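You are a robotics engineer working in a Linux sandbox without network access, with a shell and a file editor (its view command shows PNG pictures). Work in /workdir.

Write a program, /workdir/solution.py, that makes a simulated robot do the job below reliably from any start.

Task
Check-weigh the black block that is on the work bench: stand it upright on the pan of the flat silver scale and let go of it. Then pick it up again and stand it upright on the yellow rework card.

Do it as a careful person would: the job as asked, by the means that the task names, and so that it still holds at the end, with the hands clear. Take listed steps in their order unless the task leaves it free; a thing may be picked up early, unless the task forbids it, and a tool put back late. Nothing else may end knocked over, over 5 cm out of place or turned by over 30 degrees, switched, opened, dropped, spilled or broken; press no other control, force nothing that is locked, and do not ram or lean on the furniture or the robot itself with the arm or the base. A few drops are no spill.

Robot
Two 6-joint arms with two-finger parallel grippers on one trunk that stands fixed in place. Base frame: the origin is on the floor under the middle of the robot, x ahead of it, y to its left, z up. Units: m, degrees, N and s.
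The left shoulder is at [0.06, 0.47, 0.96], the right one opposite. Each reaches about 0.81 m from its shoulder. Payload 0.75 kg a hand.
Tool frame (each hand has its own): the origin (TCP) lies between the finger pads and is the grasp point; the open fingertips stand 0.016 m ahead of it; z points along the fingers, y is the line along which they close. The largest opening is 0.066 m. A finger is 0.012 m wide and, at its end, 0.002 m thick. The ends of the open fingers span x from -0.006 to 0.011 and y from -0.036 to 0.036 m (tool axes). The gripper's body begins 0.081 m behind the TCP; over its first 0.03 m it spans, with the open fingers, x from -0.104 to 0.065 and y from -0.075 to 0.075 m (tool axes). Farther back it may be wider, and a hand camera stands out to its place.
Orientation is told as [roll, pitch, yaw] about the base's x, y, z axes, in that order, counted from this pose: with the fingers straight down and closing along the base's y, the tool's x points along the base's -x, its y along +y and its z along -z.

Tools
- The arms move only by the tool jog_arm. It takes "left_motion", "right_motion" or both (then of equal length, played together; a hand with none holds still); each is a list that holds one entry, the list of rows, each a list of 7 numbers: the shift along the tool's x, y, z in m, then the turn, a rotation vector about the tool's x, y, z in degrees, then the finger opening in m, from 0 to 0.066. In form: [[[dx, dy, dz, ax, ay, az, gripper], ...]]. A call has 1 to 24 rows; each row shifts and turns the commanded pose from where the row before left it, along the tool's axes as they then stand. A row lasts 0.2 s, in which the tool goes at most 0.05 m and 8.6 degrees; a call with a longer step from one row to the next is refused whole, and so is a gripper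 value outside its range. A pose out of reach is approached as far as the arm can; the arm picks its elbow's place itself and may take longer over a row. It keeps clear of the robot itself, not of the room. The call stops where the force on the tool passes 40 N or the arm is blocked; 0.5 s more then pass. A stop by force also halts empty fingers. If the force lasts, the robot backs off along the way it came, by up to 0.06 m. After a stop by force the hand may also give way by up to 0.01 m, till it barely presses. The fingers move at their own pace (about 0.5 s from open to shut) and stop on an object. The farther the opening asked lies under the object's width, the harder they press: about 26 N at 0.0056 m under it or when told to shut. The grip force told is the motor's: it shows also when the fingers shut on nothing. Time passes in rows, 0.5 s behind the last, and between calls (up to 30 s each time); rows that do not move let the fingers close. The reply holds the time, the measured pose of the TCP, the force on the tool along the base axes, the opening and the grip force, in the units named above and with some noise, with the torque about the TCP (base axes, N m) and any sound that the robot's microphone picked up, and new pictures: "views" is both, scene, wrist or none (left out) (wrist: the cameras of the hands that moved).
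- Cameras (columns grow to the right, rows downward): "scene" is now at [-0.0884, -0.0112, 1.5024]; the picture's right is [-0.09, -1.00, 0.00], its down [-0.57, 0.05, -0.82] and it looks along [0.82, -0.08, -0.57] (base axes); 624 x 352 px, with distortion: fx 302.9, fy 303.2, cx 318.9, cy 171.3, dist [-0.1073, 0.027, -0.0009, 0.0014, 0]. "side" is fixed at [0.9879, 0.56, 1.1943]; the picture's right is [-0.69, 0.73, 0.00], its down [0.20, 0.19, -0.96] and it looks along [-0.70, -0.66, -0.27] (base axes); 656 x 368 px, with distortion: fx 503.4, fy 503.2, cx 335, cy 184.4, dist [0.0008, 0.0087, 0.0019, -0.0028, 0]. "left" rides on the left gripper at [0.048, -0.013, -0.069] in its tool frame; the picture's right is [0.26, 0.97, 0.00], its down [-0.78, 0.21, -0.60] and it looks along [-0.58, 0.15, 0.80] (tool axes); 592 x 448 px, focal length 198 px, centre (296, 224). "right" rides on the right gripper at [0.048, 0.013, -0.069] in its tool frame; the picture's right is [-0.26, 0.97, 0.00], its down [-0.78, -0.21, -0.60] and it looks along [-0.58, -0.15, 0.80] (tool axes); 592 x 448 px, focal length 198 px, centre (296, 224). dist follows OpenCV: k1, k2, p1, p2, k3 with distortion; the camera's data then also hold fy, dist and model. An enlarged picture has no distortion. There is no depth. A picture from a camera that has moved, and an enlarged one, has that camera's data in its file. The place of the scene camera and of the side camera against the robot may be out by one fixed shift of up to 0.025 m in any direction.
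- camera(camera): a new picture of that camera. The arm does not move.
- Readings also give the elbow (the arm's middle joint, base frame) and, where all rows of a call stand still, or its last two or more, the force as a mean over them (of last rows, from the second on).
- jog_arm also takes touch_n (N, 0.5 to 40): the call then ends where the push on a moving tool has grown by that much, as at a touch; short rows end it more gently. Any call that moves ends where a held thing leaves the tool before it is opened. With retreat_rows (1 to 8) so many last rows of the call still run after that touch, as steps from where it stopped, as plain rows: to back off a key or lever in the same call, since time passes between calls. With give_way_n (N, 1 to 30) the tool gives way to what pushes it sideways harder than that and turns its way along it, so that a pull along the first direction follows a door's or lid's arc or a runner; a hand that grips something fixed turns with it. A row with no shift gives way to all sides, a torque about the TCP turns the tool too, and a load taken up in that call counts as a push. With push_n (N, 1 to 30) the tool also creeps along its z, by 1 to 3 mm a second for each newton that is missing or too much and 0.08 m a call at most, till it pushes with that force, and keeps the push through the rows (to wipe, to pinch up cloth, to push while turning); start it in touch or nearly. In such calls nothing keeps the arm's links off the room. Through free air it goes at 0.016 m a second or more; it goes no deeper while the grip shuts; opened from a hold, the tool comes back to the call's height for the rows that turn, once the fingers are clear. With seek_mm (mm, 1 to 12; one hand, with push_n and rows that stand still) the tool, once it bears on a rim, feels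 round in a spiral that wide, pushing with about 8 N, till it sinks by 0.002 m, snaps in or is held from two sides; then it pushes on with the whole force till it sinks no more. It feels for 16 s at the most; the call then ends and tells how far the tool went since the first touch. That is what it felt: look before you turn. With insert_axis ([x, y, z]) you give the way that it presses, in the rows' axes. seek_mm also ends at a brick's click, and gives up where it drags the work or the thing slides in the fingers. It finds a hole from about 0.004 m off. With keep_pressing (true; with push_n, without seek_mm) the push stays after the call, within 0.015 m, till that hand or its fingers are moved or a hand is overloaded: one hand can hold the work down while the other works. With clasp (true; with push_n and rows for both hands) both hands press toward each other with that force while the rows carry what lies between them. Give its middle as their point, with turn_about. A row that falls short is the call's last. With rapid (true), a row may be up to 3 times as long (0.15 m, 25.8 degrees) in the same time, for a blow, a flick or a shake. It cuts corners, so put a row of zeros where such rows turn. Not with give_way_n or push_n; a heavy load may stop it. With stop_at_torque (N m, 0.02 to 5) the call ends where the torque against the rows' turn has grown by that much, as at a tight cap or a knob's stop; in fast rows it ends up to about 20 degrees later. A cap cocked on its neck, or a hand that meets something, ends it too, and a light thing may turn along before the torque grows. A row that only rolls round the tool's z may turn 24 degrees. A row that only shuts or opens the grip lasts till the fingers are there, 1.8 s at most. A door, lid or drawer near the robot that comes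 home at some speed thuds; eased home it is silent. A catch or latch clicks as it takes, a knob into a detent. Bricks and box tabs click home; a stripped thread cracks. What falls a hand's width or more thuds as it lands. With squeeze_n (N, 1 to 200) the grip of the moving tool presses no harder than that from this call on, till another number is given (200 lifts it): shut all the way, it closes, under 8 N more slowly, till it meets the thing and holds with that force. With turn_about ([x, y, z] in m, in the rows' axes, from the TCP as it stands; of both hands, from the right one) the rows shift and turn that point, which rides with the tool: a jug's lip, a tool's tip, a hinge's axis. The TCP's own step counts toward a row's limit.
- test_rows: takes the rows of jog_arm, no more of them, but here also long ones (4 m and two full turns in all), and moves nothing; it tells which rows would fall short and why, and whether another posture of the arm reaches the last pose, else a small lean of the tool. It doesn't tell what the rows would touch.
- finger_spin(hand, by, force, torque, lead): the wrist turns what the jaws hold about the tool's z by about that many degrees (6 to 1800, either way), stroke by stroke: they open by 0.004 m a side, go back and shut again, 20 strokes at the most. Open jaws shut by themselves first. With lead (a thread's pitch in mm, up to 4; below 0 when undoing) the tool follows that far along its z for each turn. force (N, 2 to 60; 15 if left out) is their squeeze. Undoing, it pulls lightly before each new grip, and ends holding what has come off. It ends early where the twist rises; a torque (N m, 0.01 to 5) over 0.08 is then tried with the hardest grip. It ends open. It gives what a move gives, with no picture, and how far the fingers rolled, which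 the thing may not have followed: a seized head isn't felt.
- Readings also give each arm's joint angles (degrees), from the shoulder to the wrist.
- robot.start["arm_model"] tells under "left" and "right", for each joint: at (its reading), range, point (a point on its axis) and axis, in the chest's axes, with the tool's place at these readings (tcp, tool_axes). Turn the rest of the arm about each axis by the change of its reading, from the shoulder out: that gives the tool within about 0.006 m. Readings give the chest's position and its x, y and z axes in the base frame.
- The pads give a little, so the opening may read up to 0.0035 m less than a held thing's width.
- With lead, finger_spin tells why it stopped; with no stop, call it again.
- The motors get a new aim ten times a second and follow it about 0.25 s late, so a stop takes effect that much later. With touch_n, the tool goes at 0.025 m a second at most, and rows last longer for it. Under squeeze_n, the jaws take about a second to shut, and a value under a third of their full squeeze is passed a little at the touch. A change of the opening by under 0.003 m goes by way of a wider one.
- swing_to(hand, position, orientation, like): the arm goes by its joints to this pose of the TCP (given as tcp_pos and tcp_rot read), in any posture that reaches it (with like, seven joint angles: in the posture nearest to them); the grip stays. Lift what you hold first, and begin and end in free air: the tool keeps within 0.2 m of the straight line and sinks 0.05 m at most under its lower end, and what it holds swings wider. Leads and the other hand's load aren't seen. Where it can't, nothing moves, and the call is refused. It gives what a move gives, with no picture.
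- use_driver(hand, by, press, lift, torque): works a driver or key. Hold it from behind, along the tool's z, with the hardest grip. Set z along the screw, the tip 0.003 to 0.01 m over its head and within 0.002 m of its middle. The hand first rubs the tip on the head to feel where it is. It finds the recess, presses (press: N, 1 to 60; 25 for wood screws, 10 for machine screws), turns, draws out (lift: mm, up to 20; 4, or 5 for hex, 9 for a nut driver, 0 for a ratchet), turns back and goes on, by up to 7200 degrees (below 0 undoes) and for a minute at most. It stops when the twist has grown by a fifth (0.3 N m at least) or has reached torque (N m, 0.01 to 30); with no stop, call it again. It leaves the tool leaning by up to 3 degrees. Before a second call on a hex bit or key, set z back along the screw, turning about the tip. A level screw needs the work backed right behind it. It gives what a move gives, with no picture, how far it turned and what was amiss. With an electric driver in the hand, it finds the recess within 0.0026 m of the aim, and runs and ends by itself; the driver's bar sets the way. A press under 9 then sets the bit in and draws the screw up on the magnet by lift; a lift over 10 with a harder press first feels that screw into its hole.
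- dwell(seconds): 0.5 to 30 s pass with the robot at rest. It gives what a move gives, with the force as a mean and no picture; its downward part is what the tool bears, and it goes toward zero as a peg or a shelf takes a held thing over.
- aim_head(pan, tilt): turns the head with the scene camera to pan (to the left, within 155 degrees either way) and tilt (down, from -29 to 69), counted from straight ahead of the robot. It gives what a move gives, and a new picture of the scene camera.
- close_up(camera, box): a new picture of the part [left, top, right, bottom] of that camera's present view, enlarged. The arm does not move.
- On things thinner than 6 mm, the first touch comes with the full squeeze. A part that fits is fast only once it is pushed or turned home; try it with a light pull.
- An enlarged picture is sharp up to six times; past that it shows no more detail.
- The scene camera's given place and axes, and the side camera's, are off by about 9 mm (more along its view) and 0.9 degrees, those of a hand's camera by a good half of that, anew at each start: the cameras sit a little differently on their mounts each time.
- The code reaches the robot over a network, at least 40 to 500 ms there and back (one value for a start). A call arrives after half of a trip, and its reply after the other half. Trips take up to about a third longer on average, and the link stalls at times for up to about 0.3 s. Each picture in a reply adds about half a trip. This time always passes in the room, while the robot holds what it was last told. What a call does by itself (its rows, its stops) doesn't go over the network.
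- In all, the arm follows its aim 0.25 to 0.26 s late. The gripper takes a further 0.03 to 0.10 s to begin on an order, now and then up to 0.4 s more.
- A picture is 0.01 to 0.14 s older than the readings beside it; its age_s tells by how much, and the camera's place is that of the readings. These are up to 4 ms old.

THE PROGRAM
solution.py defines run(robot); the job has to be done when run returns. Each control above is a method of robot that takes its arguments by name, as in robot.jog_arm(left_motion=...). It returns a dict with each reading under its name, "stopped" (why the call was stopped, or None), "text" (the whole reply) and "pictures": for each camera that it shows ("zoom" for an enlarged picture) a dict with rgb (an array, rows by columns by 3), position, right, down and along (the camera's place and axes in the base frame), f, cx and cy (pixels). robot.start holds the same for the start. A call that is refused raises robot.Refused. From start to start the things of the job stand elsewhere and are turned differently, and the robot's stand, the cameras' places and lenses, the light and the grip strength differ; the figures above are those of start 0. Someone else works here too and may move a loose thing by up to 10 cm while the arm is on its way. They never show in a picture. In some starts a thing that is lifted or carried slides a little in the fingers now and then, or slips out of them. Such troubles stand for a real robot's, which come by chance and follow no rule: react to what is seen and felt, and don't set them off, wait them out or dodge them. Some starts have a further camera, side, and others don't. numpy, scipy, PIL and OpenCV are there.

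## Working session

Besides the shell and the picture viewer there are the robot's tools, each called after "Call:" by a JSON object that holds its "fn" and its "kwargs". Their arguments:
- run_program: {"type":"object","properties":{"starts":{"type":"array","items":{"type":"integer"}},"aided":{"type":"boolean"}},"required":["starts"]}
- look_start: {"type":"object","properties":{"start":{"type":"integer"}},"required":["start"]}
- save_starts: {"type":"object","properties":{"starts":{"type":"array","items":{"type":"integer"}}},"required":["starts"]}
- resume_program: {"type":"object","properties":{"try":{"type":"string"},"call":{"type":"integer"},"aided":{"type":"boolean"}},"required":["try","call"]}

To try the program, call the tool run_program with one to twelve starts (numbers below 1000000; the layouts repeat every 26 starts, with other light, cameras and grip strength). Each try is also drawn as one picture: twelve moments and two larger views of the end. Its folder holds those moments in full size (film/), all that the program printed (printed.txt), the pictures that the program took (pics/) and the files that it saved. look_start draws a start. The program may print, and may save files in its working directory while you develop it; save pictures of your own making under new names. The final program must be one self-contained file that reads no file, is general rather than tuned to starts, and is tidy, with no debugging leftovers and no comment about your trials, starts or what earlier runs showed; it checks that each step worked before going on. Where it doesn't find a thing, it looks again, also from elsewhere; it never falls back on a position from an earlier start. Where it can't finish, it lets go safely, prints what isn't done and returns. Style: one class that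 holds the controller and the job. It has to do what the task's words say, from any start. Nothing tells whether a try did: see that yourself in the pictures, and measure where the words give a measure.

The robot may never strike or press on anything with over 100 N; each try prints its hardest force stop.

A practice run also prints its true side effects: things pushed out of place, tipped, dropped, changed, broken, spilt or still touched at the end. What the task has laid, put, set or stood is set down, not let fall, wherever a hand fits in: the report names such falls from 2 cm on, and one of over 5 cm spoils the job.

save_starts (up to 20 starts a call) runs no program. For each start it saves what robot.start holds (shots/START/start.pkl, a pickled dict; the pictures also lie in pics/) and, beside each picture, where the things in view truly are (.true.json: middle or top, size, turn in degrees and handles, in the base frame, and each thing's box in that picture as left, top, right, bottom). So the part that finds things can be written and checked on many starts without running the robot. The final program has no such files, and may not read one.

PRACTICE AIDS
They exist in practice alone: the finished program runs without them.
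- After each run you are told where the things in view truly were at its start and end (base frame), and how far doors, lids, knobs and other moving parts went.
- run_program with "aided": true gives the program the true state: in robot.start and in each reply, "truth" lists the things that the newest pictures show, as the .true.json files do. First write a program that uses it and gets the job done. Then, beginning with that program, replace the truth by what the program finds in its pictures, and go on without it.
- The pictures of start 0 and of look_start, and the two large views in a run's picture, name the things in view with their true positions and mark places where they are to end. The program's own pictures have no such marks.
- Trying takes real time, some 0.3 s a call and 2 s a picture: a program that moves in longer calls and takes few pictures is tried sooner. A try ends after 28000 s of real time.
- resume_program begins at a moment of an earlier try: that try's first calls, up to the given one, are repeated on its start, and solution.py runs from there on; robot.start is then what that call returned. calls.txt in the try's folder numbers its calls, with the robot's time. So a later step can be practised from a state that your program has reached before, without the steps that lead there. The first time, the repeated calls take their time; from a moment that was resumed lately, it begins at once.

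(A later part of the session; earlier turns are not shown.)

Call:
{"fn": "run_program", "kwargs": {"starts": [113,140,167,194,222,250,277,304,331,358,386,413], "aided": true}}

```text
start 113: the program ran to its end; ended at 161 s after 125 calls; force stops 0; side effects: none; picture: runs/010_start113/film.png
truly, at the start (base frame, m): black block middle [0.337, 0.057, 0.898], turned 166.0 degrees; parts scale pan top [0.548, 0.355, 0.868], turned -90.0 degrees; rework card middle [0.483, 0.076, 0.85], turned -14.0 degrees; parts scale tare button middle [0.444, 0.3, 0.869], slid to -0.0 (shut 0.0, open 0.002); parts scale middle [0.53, 0.355, 0.859], turned -90.0 degrees
truly, at the end (base frame, m): black block middle [0.486, 0.072, 0.898], turned 160.0 degrees; parts scale pan top [0.548, 0.355, 0.868], turned -90.0 degrees; rework card middle [0.483, 0.076, 0.85], turned -14.0 degrees; parts scale tare button middle [0.444, 0.3, 0.869], slid to -0.0 (shut 0.0, open 0.002); parts scale middle [0.53, 0.355, 0.859], turned -90.0 degrees; oil cup middle [0.61, -0.62, 0.885], turned -90.0 degrees; stop button middle [0.725, -0.47, 0.943], slid to -0.0 (shut 0.0, open 0.004); line start button middle [0.725, -0.375, 0.943], slid to -0.0 (shut 0.0, open 0.004); reset button middle [0.725, -0.565, 0.943], slid to -0.0 (shut 0.0, open 0.004); pivot bush middle [0.677, -0.253, 0.864], turned -76.0 degrees; emergency stop button middle [0.725, -0.662, 0.965], slid to 0.0 (shut 0.0, open 0.007); plug gauge middle [0.626, 0.71, 0.856], turned -78.0 degrees
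truly, parts that move: parts scale tare button slides from 0 (shut) to 2 (open) mm: -0 at the start, -0 to -0 on the way, -0 at the end; stop button slides from 0 (shut) to 4 (open) mm: -0 at the start, -0 to -0 on the way, -0 at the end; line start button slides from 0 (shut) to 4 (open) mm: -0 at the start, -0 to -0 on the way, -0 at the end; reset button slides from 0 (shut) to 4 (open) mm: -0 at the start, -0 to -0 on the way, -0 at the end; emergency stop button slides from 0 (shut) to 7 (open) mm: 0 at the start, 0 to 0 on the way, 0 at the end
Done: the block was stood on the scale and now stands on the rework card.

start 140: the program ran to its end; ended at 14 s after 11 calls; force stops 0; side effects: none; picture: runs/010_start140/film.png
truly, at the start (base frame, m): black block middle [0.342, 0.009, 0.898], turned 8.0 degrees; parts scale pan top [0.548, 0.152, 0.868], turned -90.0 degrees; rework card middle [0.446, -0.134, 0.85], turned 177.0 degrees; parts scale tare button middle [0.444, 0.097, 0.869], slid to -0.0 (shut 0.0, open 0.002); parts scale middle [0.53, 0.152, 0.859], turned -90.0 degrees; pivot bush middle [0.678, -0.208, 0.863], turned -50.0 degrees; pivot bush middle [0.677, -0.253, 0.864], turned -76.0 degrees; parts bin middle [0.71, -0.22, 0.885], turned -90.0 degrees; pivot bush middle [0.722, -0.184, 0.864], turned -131.0 degrees; pivot bush middle [0.724, -0.239, 0.864], turned 34.0 degrees
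truly, at the end (base frame, m): black block middle [0.342, 0.009, 0.898], turned 8.0 degrees; parts scale pan top [0.548, 0.152, 0.868], turned -90.0 degrees; rework card middle [0.446, -0.134, 0.85], turned 177.0 degrees; plug gauge middle [0.626, 0.507, 0.856], turned -78.0 degrees; oil cup middle [0.61, -0.62, 0.885], turned -90.0 degrees; stop button middle [0.725, -0.47, 0.943], slid to -0.0 (shut 0.0, open 0.004); line start button middle [0.725, -0.375, 0.943], slid to -0.0 (shut 0.0, open 0.004); reset button middle [0.725, -0.565, 0.943], slid to -0.0 (shut 0.0, open 0.004); parts scale middle [0.53, 0.152, 0.859], turned -90.0 degrees; parts scale tare button middle [0.444, 0.097, 0.869], slid to -0.0 (shut 0.0, open 0.002); emergency stop button middle [0.725, -0.662, 0.965], slid to 0.0 (shut 0.0, open 0.007); pivot bush middle [0.677, -0.253, 0.864], turned -76.0 degrees
truly, parts that move: parts scale tare button slides from 0 (shut) to 2 (open) mm: -0 at the start, -0 to -0 on the way, -0 at the end; stop button slides from 0 (shut) to 4 (open) mm: -0 at the start, -0 to -0 on the way, -0 at the end; line start button slides from 0 (shut) to 4 (open) mm: -0 at the start, -0 to -0 on the way, -0 at the end; emergency stop button slides from 0 (shut) to 7 (open) mm: 0 at the start, 0 to 0 on the way, 0 at the end; reset button slides from 0 (shut) to 4 (open) mm: -0 at the start, -0 to -0 on the way, -0 at the end
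Not done: the block hasn't been weighed, nor put on the rework card, because the block has fallen over.

start 167: the program ran to its end; ended at 318 s after 231 calls; force stops 0; side effects: none; picture: runs/010_start167/film.png
truly, at the start (base frame, m): black block middle [0.414, -0.198, 0.898], turned 39.0 degrees; parts scale pan top [0.549, 0.08, 0.868], turned -90.0 degrees; rework card middle [0.58, -0.19, 0.85], turned -155.0 degrees; parts scale tare button middle [0.445, 0.025, 0.869], slid to -0.0 (shut 0.0, open 0.002); parts scale middle [0.531, 0.08, 0.859], turned -90.0 degrees; pivot bush middle [0.602, -0.342, 0.863], turned -90.0 degrees; pivot bush middle [0.598, -0.372, 0.863], turned -70.0 degrees
truly, at the end (base frame, m): black block middle [0.584, -0.187, 0.898], turned 24.0 degrees; parts scale pan top [0.549, 0.08, 0.868], turned -90.0 degrees; rework card middle [0.58, -0.19, 0.85], turned -155.0 degrees; pivot bush middle [0.598, -0.372, 0.863], turned -70.0 degrees; pivot bush middle [0.602, -0.342, 0.863], turned -90.0 degrees; line start button middle [0.675, -0.525, 0.943], slid to -0.0 (shut 0.0, open 0.004); pivot bush middle [0.627, -0.403, 0.864], turned -76.0 degrees; plug gauge middle [0.627, 0.435, 0.856], turned -78.0 degrees; pivot bush middle [0.628, -0.358, 0.863], turned -50.0 degrees; stop button middle [0.675, -0.62, 0.943], slid to -0.0 (shut 0.0, open 0.004); parts bin middle [0.66, -0.37, 0.885], turned -90.0 degrees; pivot bush middle [0.674, -0.389, 0.864], turned 34.0 degrees; pivot bush middle [0.672, -0.334, 0.864], turned -131.0 degrees; oil cup middle [0.56, -0.77, 0.885], turned -90.0 degrees; far belt button middle [0.765, -0.525, 0.943], slid to -0.0 (shut 0.0, open 0.004); reset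 button middle [0.675, -0.715, 0.943], slid to -0.0 (shut 0.0, open 0.004)
truly, parts that move: parts scale tare button slides from 0 (shut) to 2 (open) mm: -0 at the start, -0 to -0 on the way, -0 at the end; reset button slides from 0 (shut) to 4 (open) mm: -0 at the start, -0 to -0 on the way, -0 at the end; far belt button slides from 0 (shut) to 4 (open) mm: -0 at the start, -0 to -0 on the way, -0 at the end; line start button slides from 0 (shut) to 4 (open) mm: -0 at the start, -0 to -0 on the way, -0 at the end; stop button slides from 0 (shut) to 4 (open) mm: -0 at the start, -0 to -0 on the way, -0 at the end
Done: the block was stood on the scale and now stands on the rework card.

start 194: the program ran to its end; ended at 231 s after 165 calls; force stops 0; side effects: none; picture: runs/010_start194/film.png
truly, at the start (base frame, m): black block middle [0.326, 0.119, 0.898], turned -122.0 degrees; parts scale pan top [0.548, 0.218, 0.868], turned -90.0 degrees; rework card middle [0.493, -0.099, 0.85], turned 43.0 degrees; parts scale tare button middle [0.444, 0.163, 0.869], slid to -0.0 (shut 0.0, open 0.002); parts scale middle [0.53, 0.218, 0.859], turned -90.0 degrees; pivot bush middle [0.652, -0.242, 0.863], turned -90.0 degrees; pivot bush middle [0.678, -0.258, 0.863], turned -50.0 degrees; pivot bush middle [0.677, -0.303, 0.864], turned -76.0 degrees; pivot bush middle [0.722, -0.234, 0.864], turned -131.0 degrees; parts bin middle [0.71, -0.27, 0.885], turned -90.0 degrees
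truly, at the end (base frame, m): black block middle [0.499, -0.097, 0.898], turned 44.0 degrees; parts scale pan top [0.548, 0.218, 0.868], turned -90.0 degrees; rework card middle [0.493, -0.099, 0.85], turned 43.0 degrees; parts scale middle [0.53, 0.218, 0.859], turned -90.0 degrees; parts scale tare button middle [0.444, 0.163, 0.869], slid to -0.0 (shut 0.0, open 0.002); plug gauge middle [0.626, 0.573, 0.856], turned -78.0 degrees; line start button middle [0.725, -0.425, 0.943], slid to -0.0 (shut 0.0, open 0.004); oil cup middle [0.61, -0.67, 0.885], turned -90.0 degrees; stop button middle [0.725, -0.52, 0.943], slid to -0.0 (shut 0.0, open 0.004); pivot bush middle [0.648, -0.272, 0.863], turned -70.0 degrees; pivot bush middle [0.677, -0.303, 0.864], turned -76.0 degrees; reset button middle [0.725, -0.615, 0.943], slid to -0.0 (shut 0.0, open 0.004); pivot bush middle [0.652, -0.242, 0.863], turned -90.0 degrees; pivot bush middle [0.678, -0.258, 0.863], turned -50.0 degrees
truly, parts that move: parts scale tare button slides from 0 (shut) to 2 (open) mm: -0 at the start, -0 to -0 on the way, -0 at the end; line start button slides from 0 (shut) to 4 (open) mm: -0 at the start, -0 to -0 on the way, -0 at the end; stop button slides from 0 (shut) to 4 (open) mm: -0 at the start, -0 to -0 on the way, -0 at the end; reset button slides from 0 (shut) to 4 (open) mm: -0 at the start, -0 to -0 on the way, -0 at the end
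Done: the block was stood on the scale and now stands on the rework card.

start 222: the program ran to its end; ended at 288 s after 214 calls; force stops 0; side effects: none; picture: runs/010_start222/film.png
truly, at the start (base frame, m): black block middle [0.348, -0.054, 0.898], turned -45.0 degrees; parts scale pan top [0.548, 0.187, 0.868], turned -90.0 degrees; rework card middle [0.501, -0.138, 0.85], turned -93.0 degrees; parts scale tare button middle [0.444, 0.132, 0.869], slid to -0.0 (shut 0.0, open 0.002); parts scale middle [0.53, 0.187, 0.859], turned -90.0 degrees; pivot bush middle [0.652, -0.192, 0.863], turned -90.0 degrees; pivot bush middle [0.648, -0.222, 0.863], turned -70.0 degrees; pivot bush middle [0.678, -0.208, 0.863], turned -50.0 degrees; pivot bush middle [0.677, -0.253, 0.864], turned -76.0 degrees; parts bin middle [0.71, -0.22, 0.885], turned -90.0 degrees; pivot bush middle [0.722, -0.184, 0.864], turned -131.0 degrees; pivot bush middle [0.724, -0.239, 0.864], turned 34.0 degrees
truly, at the end (base frame, m): black block middle [0.506, -0.138, 0.898], turned -101.0 degrees; parts scale pan top [0.548, 0.187, 0.868], turned -90.0 degrees; rework card middle [0.501, -0.138, 0.85], turned -93.0 degrees; oil cup middle [0.61, -0.62, 0.885], turned -90.0 degrees; plug gauge middle [0.626, 0.542, 0.856], turned -78.0 degrees; stop button middle [0.725, -0.47, 0.943], slid to -0.0 (shut 0.0, open 0.004); parts scale middle [0.53, 0.187, 0.859], turned -90.0 degrees; line start button middle [0.725, -0.375, 0.943], slid to -0.0 (shut 0.0, open 0.004); parts scale tare button middle [0.444, 0.132, 0.869], slid to -0.0 (shut 0.0, open 0.002); reset button middle [0.725, -0.565, 0.943], slid to -0.0 (shut 0.0, open 0.004); pivot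 bush middle [0.648, -0.222, 0.863], turned -70.0 degrees; emergency stop button middle [0.725, -0.662, 0.965], slid to 0.0 (shut 0.0, open 0.007); pivot bush middle [0.677, -0.253, 0.864], turned -76.0 degrees
truly, parts that move: parts scale tare button slides from 0 (shut) to 2 (open) mm: -0 at the start, -0 to -0 on the way, -0 at the end; stop button slides from 0 (shut) to 4 (open) mm: -0 at the start, -0 to -0 on the way, -0 at the end; line start button slides from 0 (shut) to 4 (open) mm: -0 at the start, -0 to -0 on the way, -0 at the end; emergency stop button slides from 0 (shut) to 7 (open) mm: 0 at the start, 0 to 0 on the way, 0 at the end; reset button slides from 0 (shut) to 4 (open) mm: -0 at the start, -0 to -0 on the way, -0 at the end; far belt button slides from 0 (shut) to 4 (open) mm: -0 at the start, -0 to -0 on the way, -0 at the end
the block has slid in the left hand
Done: the block was stood on the scale and now stands on the rework card.

start 250: the program ran to its end; ended at 295 s after 231 calls; force stops 0; side effects: none; picture: runs/010_start250/film.png
truly, at the start (base frame, m): black block middle [0.318, -0.112, 0.898], turned 61.0 degrees; parts scale pan top [0.548, 0.082, 0.868], turned -90.0 degrees; rework card middle [0.49, -0.096, 0.85], turned -85.0 degrees; parts scale tare button middle [0.444, 0.027, 0.869], slid to -0.0 (shut 0.0, open 0.002); parts scale middle [0.53, 0.082, 0.859], turned -90.0 degrees; pivot bush middle [0.652, -0.242, 0.863], turned -90.0 degrees; pivot bush middle [0.648, -0.272, 0.863], turned -70.0 degrees
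truly, at the end (base frame, m): black block middle [0.495, -0.093, 0.898], turned 78.0 degrees; parts scale pan top [0.548, 0.082, 0.868], turned -90.0 degrees; rework card middle [0.49, -0.096, 0.85], turned -85.0 degrees; plug gauge middle [0.626, 0.437, 0.856], turned -78.0 degrees; line start button middle [0.725, -0.425, 0.943], slid to -0.0 (shut 0.0, open 0.004); oil cup middle [0.61, -0.67, 0.885], turned -90.0 degrees; stop button middle [0.725, -0.52, 0.943], slid to -0.0 (shut 0.0, open 0.004); pivot bush middle [0.648, -0.272, 0.863], turned -70.0 degrees; pivot bush middle [0.677, -0.303, 0.864], turned -76.0 degrees; reset button middle [0.725, -0.615, 0.943], slid to -0.0 (shut 0.0, open 0.004); pivot bush middle [0.652, -0.242, 0.863], turned -90.0 degrees; pivot bush middle [0.678, -0.258, 0.863], turned -50.0 degrees
truly, parts that move: parts scale tare button slides from 0 (shut) to 2 (open) mm: -0 at the start, -0 to -0 on the way, -0 at the end; line start button slides from 0 (shut) to 4 (open) mm: -0 at the start, -0 to -0 on the way, -0 at the end; stop button slides from 0 (shut) to 4 (open) mm: -0 at the start, -0 to -0 on the way, -0 at the end; reset button slides from 0 (shut) to 4 (open) mm: -0 at the start, -0 to -0 on the way, -0 at the end; far belt button slides from 0 (shut) to 4 (open) mm: -0 at the start, -0 to -0 on the way, -0 at the end
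Done: the block was stood on the scale and now stands on the rework card.

start 277: the program ran to its end; ended at 179 s after 127 calls; force stops 0; side effects: none; picture: runs/010_start277/film.png
truly, at the start (base frame, m): black block middle [0.349, 0.059, 0.898], turned 162.0 degrees; parts scale pan top [0.498, 0.358, 0.868], turned -90.0 degrees; rework card middle [0.624, 0.102, 0.85], turned -18.0 degrees; parts scale tare button middle [0.394, 0.303, 0.869], slid to -0.0 (shut 0.0, open 0.002); parts scale middle [0.48, 0.358, 0.859], turned -90.0 degrees; pivot bush middle [0.602, -0.192, 0.863], turned -90.0 degrees; pivot bush middle [0.628, -0.208, 0.863], turned -50.0 degrees; pivot bush middle [0.627, -0.253, 0.864], turned -76.0 degrees
truly, at the end (base frame, m): black block middle [0.629, 0.1, 0.898], turned 149.0 degrees; parts scale pan top [0.498, 0.358, 0.868], turned -90.0 degrees; rework card middle [0.624, 0.102, 0.85], turned -18.0 degrees; parts scale tare button middle [0.394, 0.303, 0.869], slid to -0.0 (shut 0.0, open 0.002); parts scale middle [0.48, 0.358, 0.859], turned -90.0 degrees; oil cup middle [0.56, -0.62, 0.885], turned -90.0 degrees; stop button middle [0.675, -0.47, 0.943], slid to -0.0 (shut 0.0, open 0.004); line start button middle [0.675, -0.375, 0.943], slid to -0.0 (shut 0.0, open 0.004); reset button middle [0.675, -0.565, 0.943], slid to -0.0 (shut 0.0, open 0.004); emergency stop button middle [0.675, -0.662, 0.965], slid to 0.0 (shut 0.0, open 0.007); pivot bush middle [0.627, -0.253, 0.864], turned -76.0 degrees; plug gauge middle [0.576, 0.713, 0.856], turned -78.0 degrees; pivot bush middle [0.602, -0.192, 0.863], turned -90.0 degrees; near belt button middle [0.765, -0.47, 0.943],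 slid to -0.0 (shut 0.0, open 0.004); pivot bush middle [0.628, -0.208, 0.863], turned -50.0 degrees; far belt button middle [0.765, -0.375, 0.943], slid to -0.0 (shut 0.0, open 0.004)
truly, parts that move: parts scale tare button slides from 0 (shut) to 2 (open) mm: -0 at the start, -0 to -0 on the way, -0 at the end; stop button slides from 0 (shut) to 4 (open) mm: -0 at the start, -0 to -0 on the way, -0 at the end; line start button slides from 0 (shut) to 4 (open) mm: -0 at the start, -0 to -0 on the way, -0 at the end; reset button slides from 0 (shut) to 4 (open) mm: -0 at the start, -0 to -0 on the way, -0 at the end; near belt button slides from 0 (shut) to 4 (open) mm: -0 at the start, -0 to -0 on the way, -0 at the end; far belt button slides from 0 (shut) to 4 (open) mm: -0 at the start, -0 to -0 on the way, -0 at the end; emergency stop button slides from 0 (shut) to 7 (open) mm: 0 at the start, 0 to 0 on the way, 0 at the end
Done: the block was stood on the scale and now stands on the rework card.

start 304: the program ran to its end; ended at 169 s after 163 calls; force stops 0; side effects: none; picture: runs/010_start304/film.png
truly, at the start (base frame, m): black block middle [0.307, 0.169, 0.898], turned -100.0 degrees; parts scale pan top [0.498, 0.305, 0.868], turned -90.0 degrees; rework card middle [0.499, 0.117, 0.85], turned 138.0 degrees; parts scale tare button middle [0.394, 0.25, 0.869], slid to -0.0 (shut 0.0, open 0.002); parts scale middle [0.48, 0.305, 0.859], turned -90.0 degrees; pivot bush middle [0.602, -0.242, 0.863], turned -90.0 degrees
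truly, at the end (base frame, m): black block middle [0.505, 0.115, 0.898], turned -38.0 degrees; parts scale pan top [0.498, 0.305, 0.868], turned -90.0 degrees; rework card middle [0.499, 0.117, 0.85], turned 138.0 degrees; parts scale middle [0.48, 0.305, 0.859], turned -90.0 degrees; parts scale tare button middle [0.394, 0.25, 0.869], slid to -0.0 (shut 0.0, open 0.002); line start button middle [0.675, -0.425, 0.943], slid to -0.0 (shut 0.0, open 0.004); stop button middle [0.675, -0.52, 0.943], slid to -0.0 (shut 0.0, open 0.004); oil cup middle [0.56, -0.67, 0.885], turned -90.0 degrees; plug gauge middle [0.576, 0.66, 0.856], turned -78.0 degrees; pivot bush middle [0.627, -0.303, 0.864], turned -76.0 degrees; reset button middle [0.675, -0.615, 0.943], slid to -0.0 (shut 0.0, open 0.004); pivot bush middle [0.628, -0.258, 0.863], turned -50.0 degrees; parts bin middle [0.66, -0.27, 0.885], turned -90.0 degrees; pivot bush middle [0.674, -0.29, 0.864], turned 34.0 degrees; far belt button middle [0.765, -0.425, 0.943], slid to -0.0 (shut 0.0, open 0.004); near belt button middle [0.765, -0.52, 0.943], slid to -0.0 (shut 0.0, open 0.004)
truly, parts that move: parts scale tare button slides from 0 (shut) to 2 (open) mm: -0 at the start, -0 to -0 on the way, -0 at the end; stop button slides from 0 (shut) to 4 (open) mm: -0 at the start, -0 to -0 on the way, -0 at the end; line start button slides from 0 (shut) to 4 (open) mm: -0 at the start, -0 to -0 on the way, -0 at the end; reset button slides from 0 (shut) to 4 (open) mm: -0 at the start, -0 to -0 on the way, -0 at the end; far belt button slides from 0 (shut) to 4 (open) mm: -0 at the start, -0 to -0 on the way, -0 at the end; near belt button slides from 0 (shut) to 4 (open) mm: -0 at the start, -0 to -0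 on the way, -0 at the end; emergency stop button slides from 0 (shut) to 7 (open) mm: 0 at the start, 0 to 0 on the way, 0 at the end
the block has slid in the left hand
Done: the block was stood on the scale and now stands on the rework card.

start 331: the program ran to its end; ended at 189 s after 173 calls; force stops 0; side effects: none; picture: runs/010_start331/film.png
truly, at the start (base frame, m): black block middle [0.354, -0.054, 0.898], turned 166.0 degrees; parts scale pan top [0.498, 0.19, 0.868], turned -90.0 degrees; rework card middle [0.567, -0.126, 0.85], turned -154.0 degrees; parts scale tare button middle [0.394, 0.135, 0.869], slid to -0.0 (shut 0.0, open 0.002); parts scale middle [0.48, 0.19, 0.859], turned -90.0 degrees; pivot bush middle [0.602, -0.342, 0.863], turned -90.0 degrees; pivot bush middle [0.628, -0.358, 0.863], turned -50.0 degrees; pivot bush middle [0.627, -0.403, 0.864], turned -76.0 degrees; parts bin middle [0.66, -0.37, 0.885], turned -90.0 degrees
truly, at the end (base frame, m): black block middle [0.572, -0.124, 0.898], turned 30.0 degrees; parts scale pan top [0.498, 0.19, 0.868], turned -90.0 degrees; rework card middle [0.567, -0.126, 0.85], turned -154.0 degrees; plug gauge middle [0.576, 0.545, 0.856], turned -78.0 degrees; pivot bush middle [0.598, -0.372, 0.863], turned -70.0 degrees; pivot bush middle [0.602, -0.342, 0.863], turned -90.0 degrees; line start button middle [0.675, -0.525, 0.943], slid to -0.0 (shut 0.0, open 0.004); pivot bush middle [0.627, -0.403, 0.864], turned -76.0 degrees; pivot bush middle [0.628, -0.358, 0.863], turned -50.0 degrees; parts scale middle [0.48, 0.19, 0.859], turned -90.0 degrees; stop button middle [0.675, -0.62, 0.943], slid to -0.0 (shut 0.0, open 0.004); parts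 bin middle [0.66, -0.37, 0.885], turned -90.0 degrees; pivot bush middle [0.674, -0.389, 0.864], turned 34.0 degrees; parts scale tare button middle [0.394, 0.135, 0.869], slid to -0.0 (shut 0.0, open 0.002); pivot bush middle [0.672, -0.334, 0.864], turned -131.0 degrees; oil cup middle [0.56, -0.77, 0.885], turned -90.0 degrees
truly, parts that move: parts scale tare button slides from 0 (shut) to 2 (open) mm: -0 at the start, -0 to -0 on the way, -0 at the end; line start button slides from 0 (shut) to 4 (open) mm: -0 at the start, -0 to -0 on the way, -0 at the end; stop button slides from 0 (shut) to 4 (open) mm: -0 at the start, -0 to -0 on the way, -0 at the end; reset button slides from 0 (shut) to 4 (open) mm: -0 at the start, -0 to -0 on the way, -0 at the end; far belt button slides from 0 (shut) to 4 (open) mm: -0 at the start, -0 to -0 on the way, -0 at the end
Done: the block was stood on the scale and now stands on the rework card.

start 358: the program ran to its end; ended at 213 s after 193 calls; force stops 0; side effects: none; picture: runs/010_start358/film.png
truly, at the start (base frame, m): black block middle [0.358, 0.0, 0.898], turned 95.0 degrees; parts scale pan top [0.548, 0.101, 0.868], turned -90.0 degrees; rework card middle [0.553, -0.107, 0.85], turned -85.0 degrees; parts scale tare button middle [0.444, 0.046, 0.869], slid to -0.0 (shut 0.0, open 0.002); parts scale middle [0.53, 0.101, 0.859], turned -90.0 degrees; pivot bush middle [0.678, -0.208, 0.863], turned -50.0 degrees; pivot bush middle [0.677, -0.253, 0.864], turned -76.0 degrees; plug gauge middle [0.626, 0.456, 0.856], turned -78.0 degrees; parts bin middle [0.71, -0.22, 0.885], turned -90.0 degrees; pivot bush middle [0.722, -0.184, 0.864], turned -131.0 degrees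; pivot bush middle [0.724, -0.239, 0.864], turned 34.0 degrees
truly, at the end (base frame, m): black block middle [0.556, -0.104, 0.898], turned 68.0 degrees; parts scale pan top [0.548, 0.101, 0.868], turned -90.0 degrees; rework card middle [0.553, -0.107, 0.85], turned -85.0 degrees; plug gauge middle [0.626, 0.456, 0.856], turned -78.0 degrees; oil cup middle [0.61, -0.62, 0.885], turned -90.0 degrees; stop button middle [0.725, -0.47, 0.943], slid to -0.0 (shut 0.0, open 0.004); line start button middle [0.725, -0.375, 0.943], slid to -0.0 (shut 0.0, open 0.004); reset button middle [0.725, -0.565, 0.943], slid to -0.0 (shut 0.0, open 0.004); pivot bush middle [0.648, -0.222, 0.863], turned -70.0 degrees; emergency stop button middle [0.725, -0.662, 0.965], slid to 0.0 (shut 0.0, open 0.007); pivot bush middle [0.677, -0.253, 0.864], turned -76.0 degrees
truly, parts that move: parts scale tare button slides from 0 (shut) to 2 (open) mm: -0 at the start, -0 to -0 on the way, -0 at the end; line start button slides from 0 (shut) to 4 (open) mm: -0 at the start, -0 to -0 on the way, -0 at the end; emergency stop button slides from 0 (shut) to 7 (open) mm: 0 at the start, 0 to 0 on the way, 0 at the end; stop button slides from 0 (shut) to 4 (open) mm: -0 at the start, -0 to -0 on the way, -0 at the end; reset button slides from 0 (shut) to 4 (open) mm: -0 at the start, -0 to -0 on the way, -0 at the end; line direction switch turns from -40 (shut) to 40 (open) degrees: -40 at the start, -40 to -40 on the way, -40 at the end; near belt button slides from 0 (shut) to 4 (open) mm: -0 at the start, -0 to -0 on the way, -0 at the end
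Done: the block was stood on the scale and now stands on the rework card.

start 386: the program ran to its end; ended at 216 s after 208 calls; force stops 0; side effects: none; picture: runs/010_start386/film.png
truly, at the start (base frame, m): black block middle [0.361, -0.078, 0.898], turned -23.0 degrees; parts scale pan top [0.498, 0.219, 0.868], turned -90.0 degrees; rework card middle [0.577, -0.082, 0.85], turned -35.0 degrees; parts scale tare button middle [0.394, 0.164, 0.869], slid to -0.0 (shut 0.0, open 0.002); parts scale middle [0.48, 0.219, 0.859], turned -90.0 degrees; pivot bush middle [0.602, -0.242, 0.863], turned -90.0 degrees
truly, at the end (base frame, m): black block middle [0.585, -0.079, 0.898], turned -146.0 degrees; parts scale pan top [0.498, 0.219, 0.868], turned -90.0 degrees; rework card middle [0.577, -0.082, 0.85], turned -35.0 degrees; line start button middle [0.675, -0.425, 0.943], slid to -0.0 (shut 0.0, open 0.004); plug gauge middle [0.576, 0.574, 0.856], turned -78.0 degrees; parts scale middle [0.48, 0.219, 0.859], turned -90.0 degrees; stop button middle [0.675, -0.52, 0.943], slid to -0.0 (shut 0.0, open 0.004); oil cup middle [0.56, -0.67, 0.885], turned -90.0 degrees; parts scale tare button middle [0.394, 0.164, 0.869], slid to -0.0 (shut 0.0, open 0.002); pivot bush middle [0.598, -0.272, 0.863], turned -70.0 degrees; pivot bush middle [0.627, -0.303, 0.864], turned -76.0 degrees; reset button middle [0.675, -0.615, 0.943], slid to -0.0 (shut 0.0, open 0.004); pivot bush middle [0.602, -0.242, 0.863], turned -90.0 degrees; pivot bush middle [0.628, -0.258, 0.863], turned -50.0 degrees; parts bin middle [0.66, -0.27, 0.885], turned -90.0 degrees; pivot bush middle [0.674, -0.289, 0.864], turned 34.0 degrees
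truly, parts that move: parts scale tare button slides from 0 (shut) to 2 (open) mm: -0 at the start, -0 to -0 on the way, -0 at the end; line start button slides from 0 (shut) to 4 (open) mm: -0 at the start, -0 to -0 on the way, -0 at the end; stop button slides from 0 (shut) to 4 (open) mm: -0 at the start, -0 to -0 on the way, -0 at the end; reset button slides from 0 (shut) to 4 (open) mm: -0 at the start, -0 to -0 on the way, -0 at the end; emergency stop button slides from 0 (shut) to 7 (open) mm: 0 at the start, 0 to 0 on the way, 0 at the end; far belt button slides from 0 (shut) to 4 (open) mm: -0 at the start, -0 to -0 on the way, -0 at the end; line direction switch turns from -40 (shut) to 40 (open) degrees: -40 at the start, -40 to -40 on the way, -40 at the end
Done: the block was stood on the scale and now stands on the rework card.

start 413: the program ran to its end; ended at 259 s after 170 calls; force stops 0; side effects: none; picture: runs/010_start413/film.png
truly, at the start (base frame, m): black block middle [0.434, -0.044, 0.898], turned 83.0 degrees; parts scale pan top [0.548, 0.264, 0.868], turned -90.0 degrees; rework card middle [0.588, 0.03, 0.85], turned 164.0 degrees; parts scale tare button middle [0.444, 0.209, 0.869], slid to -0.0 (shut 0.0, open 0.002); parts scale middle [0.53, 0.264, 0.859], turned -90.0 degrees
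truly, at the end (base frame, m): black block middle [0.597, 0.023, 0.898], turned 146.0 degrees; parts scale pan top [0.548, 0.264, 0.868], turned -90.0 degrees; rework card middle [0.588, 0.03, 0.85], turned 164.0 degrees; parts scale tare button middle [0.444, 0.209, 0.869], slid to -0.0 (shut 0.0, open 0.002); parts scale middle [0.53, 0.264, 0.859], turned -90.0 degrees; oil cup middle [0.61, -0.62, 0.885], turned -90.0 degrees; stop button middle [0.725, -0.47, 0.943], slid to -0.0 (shut 0.0, open 0.004); plug gauge middle [0.626, 0.619, 0.856], turned -78.0 degrees; line start button middle [0.725, -0.375, 0.943], slid to -0.0 (shut 0.0, open 0.004); reset button middle [0.725, -0.565, 0.943], slid to -0.0 (shut 0.0, open 0.004); pivot bush middle [0.677, -0.253, 0.864], turned -76.0 degrees; emergency stop button middle [0.725, -0.662, 0.965], slid to 0.0 (shut 0.0, open 0.007)
truly, parts that move: parts scale tare button slides from 0 (shut) to 2 (open) mm: -0 at the start, -0 to -0 on the way, -0 at the end; stop button slides from 0 (shut) to 4 (open) mm: -0 at the start, -0 to -0 on the way, -0 at the end; line start button slides from 0 (shut) to 4 (open) mm: -0 at the start, -0 to -0 on the way, -0 at the end; reset button slides from 0 (shut) to 4 (open) mm: -0 at the start, -0 to -0 on the way, -0 at the end; emergency stop button slides from 0 (shut) to 7 (open) mm: 0 at the start, 0 to 0 on the way, 0 at the end
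Done: the block was stood on the scale and now stands on the rework card.
```

```bash
cd /workdir; python3 dev/an.py 1 runs/010_start140 | cut -c1-200; ls runs/010_start140/pics; cat dev/tl.py; cat dev/tf.py | head -60
```

```text
== runs/010_start140
7 locate scale [0.511, 0.146, 0.868] -1 up 1.00 [0.79, 0.57, -0.01]
9 locate block [0.309, 0.008, 0.863] -122 up -0.00 0.43
11 locate card [0.428, -0.126, 0.85] 177 up 1.00 [0.28, 1.0, -0.03]
000_left.json
000_left.png
000_right.json
000_right.png
000_scene.json
000_scene.png
000_side.json
000_side.png
006_scene.json
006_scene.png
007_zoom.json
007_zoom.png
008_zoom.json
008_zoom.png
009_zoom.json
009_zoom.png
010_zoom.json
010_zoom.png
011_zoom.json
011_zoom.png
012_zoom.json
012_zoom.png
# replay head-camera finders: error against truth (less the start's head offset)
import sys,numpy as np
sys.path.insert(0,'/workdir'); sys.path.insert(0,'/workdir/dev')
from an import *
from solution import *
from multiprocessing import Pool
C=CheckWeigher
N={'card':'rework card','scale':'parts scale','block':'black block'}
def one(d):
    L=load(d); T={}; sc=None; out={t:[] for t in N}; k=0
    for n,a,r in L:
        if not n.startswith('note'):
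            k+=n!='start'
            for x in tr(r): T[x['name']]=x
        if n=='close_up': pic=r['pictures']['zoom']
        if n in('note:locate','note:stays'):
            t=a['thing']; v=C.view_of(pic); area=C.around(a['pose'][0],0.16)
            if n=='note:locate' and t=='scale': sc=a['pose']
            p=C.find_card(v,area,sc) if t=='card' else C.find_scale(v,area) if t=='scale' else C.find_block(v,area)
            tag='' if n=='note:locate' else 'h'
            if p is None: out[t].append(f'{tag}NONE{k}'); continue
            if t=='block': p=C.levelled(v,p,T[N[t]]['foot_top_z'][0])
            e=(p[0]-T[N[t]]['centre'])[:2]*1000; y=C.wrap(C.yaw_of(p[1][:,0])-T[N[t]]['yaw']-90*(t=='scale'),180)
            out[t].append(f"{tag}({e[0]:.0f},{e[1]:.0f},{y:.0f}"+('' if p[1][2,2]>.9 else ' LYING')+')')
    return d+''.join(f'\n  {t}: '+' '.join(dict.fromkeys(o)) for t,o in out.items())
if __name__=='__main__':
    with Pool(2) as p:
        for o in p.imap(one,sys.argv[1:]): print(o)
from tv import *
from kin import rot_from_reading
from scipy.optimize import minimize
data=[]
for s in range(1,13):
    L=pickle.load(open(f'../runs/004_start{s}/log.pkl','rb')); r=L[1][2]
    for h in ('left','right'):
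        data.append((h,C.view_of(r['pictures'][h]),(np.array(r[h+'_tcp_pos']),rot_from_reading(r[h+'_tcp_rot']))))
def parts(F): return [F,F*[1,-1,1]]
def cal(v,pose,F):
    a=np.arange(-.014,.0141,.002)
    p,sc=C.scan(v,parts(F),pose,C.grid(a,a,a),3)
    p,sh=C.fit(v,'dark',parts(F),p,[.01,.01,.01,.5,.5,.5],reaches=(6,5,4,3,3))
    return p,sc,sh
F=FINGERTIP.copy()
def resid(F,poses):
    out=[]
    for (h,v,pose),p in zip(data,poses):
        pts,n=C.outline(v,parts(F),p,2); o,pl,seen=C.nearest_edges(v,'dark',C.project(v,pts),n,5)
        out.append(np.mean(1-pl*np.exp(-.5*(o/1.0)**2)*(pl>.5)))
    return np.mean(out)
def mk(x): return np.array([[x[0],x[1],-.009],[x[2],.033,.016],[x[3],.033,.016],[x[4],.033,-.009]])
x=np.array([.0095,.046,.005,-.005,-.011])
for it in range(4):
    poses=[cal(v,pose,mk(x))[0] for h,v,pose in data]
    r=minimize(lambda y: resid(mk(y/1000),poses),x*1000,method='Nelder-Mead',options=dict(maxfev=150,initial_simplex=x*1000+np.vstack([np.zeros(5),np.eye(5)*[1,2,.5,.5,1]]))); x=r.x/1000; print((x*1000).round(2).tolist(),r.fun)
D=[];ims=[]
for h,v,pose in data:
    p,sc,sh=cal(v,pose,mk(x)); d=pose[1].T@(p[0]-pose[0])*1000; D.append(d*[1,1 if h=='left' else -1,1])
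    print(h,d,round(sc,2),round(sh,2),end=' ; ')
    im=cv2.resize(v['rgb'][125:285,150:440,::-1],None,fx=2,fy=2)
    for u in C.project(v,C.outline(v,parts(mk(x)),p)[0]): cv2.circle(im,(int((u[0]-150+.5)*2),int((u[1]-125+.5)*2)),1,(0,255,0),-1)
    ims.append(im)
print(np.mean(D,0),np.std(D,0))
cv2.imwrite('s.png',np.vstack([np.hstack(ims[i:i+3]) for i in (0,3)]))
```

```bash
cd /workdir; python3 dev/an.py 0 runs/010_start{222,304,167,250} | cut -c1-200
```

```text
== runs/010_start222
11 plan {'name': 'pan', 'cost': 0.025} ['left', 30, 313.69, -30, None] B [0.348, -0.054, 0.898] -45.0 t0
21 gripped left [24.4  0.  37.5] B [0.348, -0.055, 0.898] -45.0 t0
30 in_hand CHG [118.0, 82.0, 170.0, 202.0, 270.0, 389.0, 390.0, 393.0, 316.0] tcp in block [-0.4 -0.7 77.3] rot [ 0.   1.7 -0.2] tool [0.374, -0.034, 0.929] B [0.376, -0.034, 0.898] -45.0 t1 foot 0
30 trouble {'text': 'the block has slid in the left hand'}  B [0.376, -0.034, 0.898] -45.0 t1
40 released {}  B [0.379, -0.038, 0.898] -45.0 t0
49 plan {'name': 'pan', 'cost': 0.073} ['left', 35, 313.21, -30, None] B [0.379, -0.038, 0.898] -45.0 t0
58 gripped left [27.5  0.  32.5] B [0.38, -0.039, 0.898] -45.0 t0
77 in_hand CHG [180.0, 161.0, 395.0, 408.0, 211.0, 173.0, 143.0, 126.0, 59.0] tcp in block [ 3.  -0.4 48.8] rot [-0.2 -2.6 -0.3] tool [0.519, 0.122, 0.931] B [0.517, 0.122, 0.927] -35.0 t3 foot 27
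100 released {}  B [0.553, 0.185, 0.916] -32.0 t0
110 plan {'name': 'card', 'cost': 2.209} ['left', 30, 324.71, -90, [0.38, 0.02, 0.85]] B [0.553, 0.185, 0.916] -32.0 t0
119 gripped left [21.4  0.  36.1] B [0.552, 0.185, 0.916] -32.0 t0
153 released {}  B [0.387, 0.0, 0.898] -93.0 t0
162 plan {'name': 'card', 'cost': 0.256} ['right', 30, 86.74, 80, None] B [0.387, 0.0, 0.898] -93.0 t0
172 gripped right [22.7 -0.  35.5] B [0.386, 0.0, 0.898] -93.0 t0
205 released {}  B [0.506, -0.138, 0.898] -101.0 t0
== runs/010_start304
11 plan {'name': 'pan', 'cost': 0.478} ['left', 25, 260.39, -20, None] B [0.307, 0.169, 0.898] -100.0 t0
21 gripped left [19.3  0.  37.4] B [0.307, 0.169, 0.898] -100.0 t0
57 released {}  B [0.5, 0.3, 0.916] -18.0 t0
66 plan {'name': 'card', 'cost': 0.008} ['left', 30, 340.06, -40, None] B [0.5, 0.3, 0.916] -18.0 t0
75 gripped left [21.3  0.  37.4] B [0.5, 0.301, 0.916] -18.0 t0
82 in_hand CHG [339.0, 318.0, 220.0, 342.0, 339.0, 425.0, 454.0, 451.0, 347.0] tcp in block [ 0.3 -1.  78. ] rot [0.5 1.6 0.1] tool [0.501, 0.266, 0.943] B [0.501, 0.265, 0.923] -22.0 t1 foot 25
86 in_hand CHG [385.0, 410.0, 422.0, 248.0, 240.0, 184.0, 18.0, 13.0, 25.0] tcp in block [-0.1 -1.1 68.3] rot [ 0.1  0.6 -0.3] tool [0.5, 0.264, 0.958] B [0.5, 0.263, 0.938] -22.0 t1 foot 40
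92 in_hand CHG [297.0, 160.0, 203.0, 184.0, 211.0, 466.0, 428.0, 401.0, 397.0] tcp in block [-14.9  -1.7  92.3] rot [ 1.8 11.  -0.9] tool [0.5, 0.192, 0.953] B [0.506, 0.185, 0.907] -36.0 t18 foot 0
94 in_hand CHG [403.0, 378.0, 447.0, 424.0, 335.0, 313.0, 307.0, 254.0, 227.0] tcp in block [-23.4  -1.4  93.6] rot [ 0.3  8.4 -0.2] tool [0.49, 0.196, 0.959] B [0.501, 0.186, 0.914] -33.0 t10 foot 11
98 trouble {'text': 'the block has slid in the left hand'}  B [0.494, 0.155, 0.95] -37.0 t2
115 released {}  B [0.498, 0.155, 0.898] -36.0 t0
124 plan {'name': 'card', 'cost': 0.004} ['left', 30, 322.01, -40, None] B [0.498, 0.155, 0.898] -36.0 t0
133 gripped left [22.3  0.  37. ] B [0.498, 0.154, 0.898] -36.0 t0
154 released {}  B [0.505, 0.115, 0.898] -38.0 t0
== runs/010_start167
12 plan {'name': 'pan', 'cost': 2.07} ['right', 25, 39.66, 90, [0.34, -0.08, 0.85]] B [0.414, -0.198, 0.898] 39.0 t0
22 gripped right [15.8  0.  37.4] B [0.415, -0.199, 0.898] 40.0 t0
50 released {}  B [0.351, -0.084, 0.898] 90.0 t0
59 plan {'name': 'pan', 'cost': 0.751} ['left', 40, 269.25, -40, None] B [0.351, -0.084, 0.898] 90.0 t0
69 gripped left [31.5 -0.  30.6] B [0.353, -0.085, 0.898] 90.0 t0
114 released {}  B [0.552, 0.076, 0.916] 142.0 t0
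124 plan {'name': 'card', 'cost': 2.48} ['left', 40, 319.19, -90, [0.32, 0.0, 0.85]] B [0.552, 0.076, 0.916] 142.0 t0
133 gripped left [28.9  0.  29.8] B [0.552, 0.075, 0.916] 142.0 t0
166 released {}  B [0.332, -0.011, 0.898] 91.0 t0
175 plan {'name': 'card', 'cost': 0.146} ['right', 30, 90.15, 25, None] B [0.332, -0.011, 0.898] 91.0 t0
186 gripped right [21.4 -0.  34.5] B [0.332, -0.01, 0.898] 91.0 t0
222 released {}  B [0.584, -0.187, 0.898] 24.0 t0
== runs/010_start250
12 plan {'name': 'pan', 'cost': 2.351} ['right', 25, 60.75, 95, [0.36, -0.08, 0.85]] B [0.318, -0.112, 0.898] 61.0 t0
22 gripped right [16.7 -0.  37.9] B [0.318, -0.112, 0.898] 61.0 t0
47 released {}  B [0.363, -0.09, 0.898] 94.0 t0
56 plan {'name': 'pan', 'cost': 0.814} ['left', 45, 273.31, -30, None] B [0.363, -0.09, 0.898] 94.0 t0
66 gripped left [33.5 -0.  30.2] B [0.364, -0.09, 0.898] 94.0 t0
112 released {}  B [0.55, 0.079, 0.916] 152.0 t0
122 plan {'name': 'card', 'cost': 3.247} ['left', 40, 329.89, -85, [0.36, -0.06, 0.85]] B [0.55, 0.079, 0.916] 152.0 t0
131 gripped left [30.3  0.  30.5] B [0.55, 0.079, 0.916] 152.0 t0
176 released {}  B [0.365, -0.077, 0.898] 95.0 t0
185 plan {'name': 'card', 'cost': 0.616} ['right', 30, 95.18, 80, None] B [0.365, -0.077, 0.898] 95.0 t0
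194 gripped right [19.  -0.  36.6] B [0.366, -0.077, 0.898] 95.0 t0
222 released {}  B [0.495, -0.093, 0.898] 78.0 t0
```

```bash
cd /workdir; cat dev/sheet.py; python3 dev/sheet.py dev/s.png 2 runs/010_start140/pics/009_zoom.png runs/010_start140/pics/010_zoom.png; python3 dev/an.py 2 runs/010_start304 | cut -c1-230 | sed -n '/^75 gripped/,/^100 /p'
```

```text
import sys,cv2,numpy as np,glob
# usage: sheet.py out cols files...
out,cols=sys.argv[1],int(sys.argv[2]); ims=[]
for f in sys.argv[3:]:
    im=cv2.imread(f); c=np.zeros((448,624,3),np.uint8); s=min(1,624/im.shape[1],448/im.shape[0])
    if s<1: im=cv2.resize(im,None,fx=s,fy=s,interpolation=cv2.INTER_AREA)
    c[:im.shape[0],:im.shape[1]]=im[:448,:624]; cv2.putText(c,'/'.join(f.split('/')[-3::2]),(5,440),0,0.6,(0,255,0),2); ims.append(c)
while len(ims)%cols: ims.append(np.zeros_like(ims[0]))
cv2.imwrite(out,np.vstack([np.hstack(ims[i:i+cols]) for i in range(0,len(ims),cols)]))
75 gripped left [21.3  0.  37.4] B [0.5, 0.301, 0.916] -18.0 t0
76 stays scale sh 0.72 [0. 0. 0.] False
77 jog_arm left 3 [0.4966, 0.3041, 0.9092] [1.3, -27.6, -19.9] 0.0357 [-3.3, 0.5, -11.5] []
78 in_hand  [445.0, 424.0, 427.0, 323.0, 298.0, 264.0, 172.0, 237.0, 220.0] tcp in block [-0.5 -0.7 42.7] rot [ 0.2  0.3 -0. ] tool [0.497, 0.304, 0.909] B [0.498, 0.302, 0.918] -17.0 t2 foot 18
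79 jog_arm left 2 [0.4997, 0.3031, 0.9223] [1.3, -29.0, -19.9] 0.0357 [0.6, -0.4, -13.1] []
80 in_hand  [488.0, 474.0, 417.0, 224.0, 196.0, 152.0, 131.0, 107.0, 125.0] tcp in block [-0.5 -0.6 40.3] rot [ 0.2  0.4 -0.1] tool [0.5, 0.303, 0.922] B [0.501, 0.301, 0.931] -17.0 t1 foot 33
81 jog_arm left 5 [0.5011, 0.2663, 0.9433] [1.3, -31.3, -24.3] 0.0357 [-13.2, 7.1, -7.1] []
82 in_hand CHG [339.0, 318.0, 220.0, 342.0, 339.0, 425.0, 454.0, 451.0, 347.0] tcp in block [ 0.3 -1.  78. ] rot [0.5 1.6 0.1] tool [0.501, 0.266, 0.943] B [0.501, 0.265, 0.923] -22.0 t1 foot 25
83 jog_arm left 3 [0.5002, 0.2648, 0.949] [1.5, -29.9, -24.4] 0.0357 [-2.5, 2.5, -12.0] []
84 in_hand  [420.0, 415.0, 405.0, 325.0, 275.0, 156.0, 131.0, 20.0, 19.0] tcp in block [ 0.4 -0.9 78.1] rot [ 0.5 -0.  -0.1] tool [0.5, 0.265, 0.949] B [0.5, 0.264, 0.929] -22.0 t1 foot 30
85 jog_arm left 2 [0.5001, 0.2643, 0.9577] [1.3, -30.7, -24.2] 0.0357 [1.1, -0.4, -13.5] []
86 in_hand CHG [385.0, 410.0, 422.0, 248.0, 240.0, 184.0, 18.0, 13.0, 25.0] tcp in block [-0.1 -1.1 68.3] rot [ 0.1  0.6 -0.3] tool [0.5, 0.264, 0.958] B [0.5, 0.263, 0.938] -22.0 t1 foot 40
87 jog_arm left 4 [0.4981, 0.23, 0.9701] [1.2, -33.8, -27.9] 0.0357 [-12.6, 7.9, -3.8] []
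88 in_hand  [525.0, 421.0, 505.0, 505.0, 372.0, 270.0, 173.0, 171.0, 21.0] tcp in block [-0.2 -1.3 71. ] rot [ 0.5 -0.8 -0. ] tool [0.498, 0.23, 0.97] B [0.499, 0.228, 0.951] -26.0 t3 foot 51
89 jog_arm left 2 [0.5005, 0.2271, 0.955] [1.4, -32.0, -28.7] 0.0357 [-13.1, 8.0, -5.3] []
90 in_hand  [489.0, 360.0, 472.0, 475.0, 390.0, 279.0, 182.0, 105.0, 23.0] tcp in block [-0.2 -1.3 71.1] rot [ 0.6 -0.8 -0.1] tool [0.5, 0.227, 0.955] B [0.501, 0.225, 0.935] -26.0 t2 foot 36
91 jog_arm left 4 [0.5001, 0.1922, 0.9529] [1.1, -32.0, -32.1] 0.0376 [-6.5, 6.9, -5.5] []
92 in_hand CHG [297.0, 160.0, 203.0, 184.0, 211.0, 466.0, 428.0, 401.0, 397.0] tcp in block [-14.9  -1.7  92.3] rot [ 1.8 11.  -0.9] tool [0.5, 0.192, 0.953] B [0.506, 0.185, 0.907] -36.0 t18 foot 0
93 jog_arm left 4 [0.4896, 0.1959, 0.9592] [1.5, -40.7, -33.1] 0.0361 [14.8, -10.9, -4.6] []
94 in_hand CHG [403.0, 378.0, 447.0, 424.0, 335.0, 313.0, 307.0, 254.0, 227.0] tcp in block [-23.4  -1.4  93.6] rot [ 0.3  8.4 -0.2] tool [0.49, 0.196, 0.959] B [0.501, 0.186, 0.914] -33.0 t10 foot 11
95 jog_arm left 3 [0.4816, 0.2032, 0.98] [2.0, -51.4, -33.1] 0.0361 [14.9, -9.2, -4.9] []
96 in_hand  [469.0, 389.0, 464.0, 343.0, 331.0, 219.0, 144.0, 154.0, 171.0] tcp in block [-23.4  -1.3  93.5] rot [ 0.5  0.1 -0.4] tool [0.482, 0.203, 0.98] B [0.499, 0.189, 0.939] -33.0 t1 foot 40
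97 jog_arm left 4 [0.4768, 0.1713, 0.9904] [2.1, -52.9, -37.5] 0.0359 [-11.8, 10.8, -4.9] []
98 in_hand  [477.0, 447.0, 464.0, 458.0, 344.0, 331.0, 128.0, 136.0, 129.0] tcp in block [-23.2  -1.4  93.4] rot [ 0.1  0.4 -0.2] tool [0.477, 0.171, 0.99] B [0.494, 0.155, 0.95] -37.0 t2 foot 51
98 trouble {'text': 'the block has slid in the left hand'}  B [0.494, 0.155, 0.95] -37.0 t2
99 jog_arm left 2 [0.4777, 0.1698, 0.9883] [2.1, -52.9, -37.5] 0.0359 [-3.1, 4.1, 1.6] []
99 lower dz 49.1 lag -10.0 0 [-3.1, 4.1, 1.6]
100 jog_arm left 2 [0.4785, 0.1688, 0.9863] [2.2, -53.3, -37.7] 0.0359 [1.2, -1.1, 5.1] []
```

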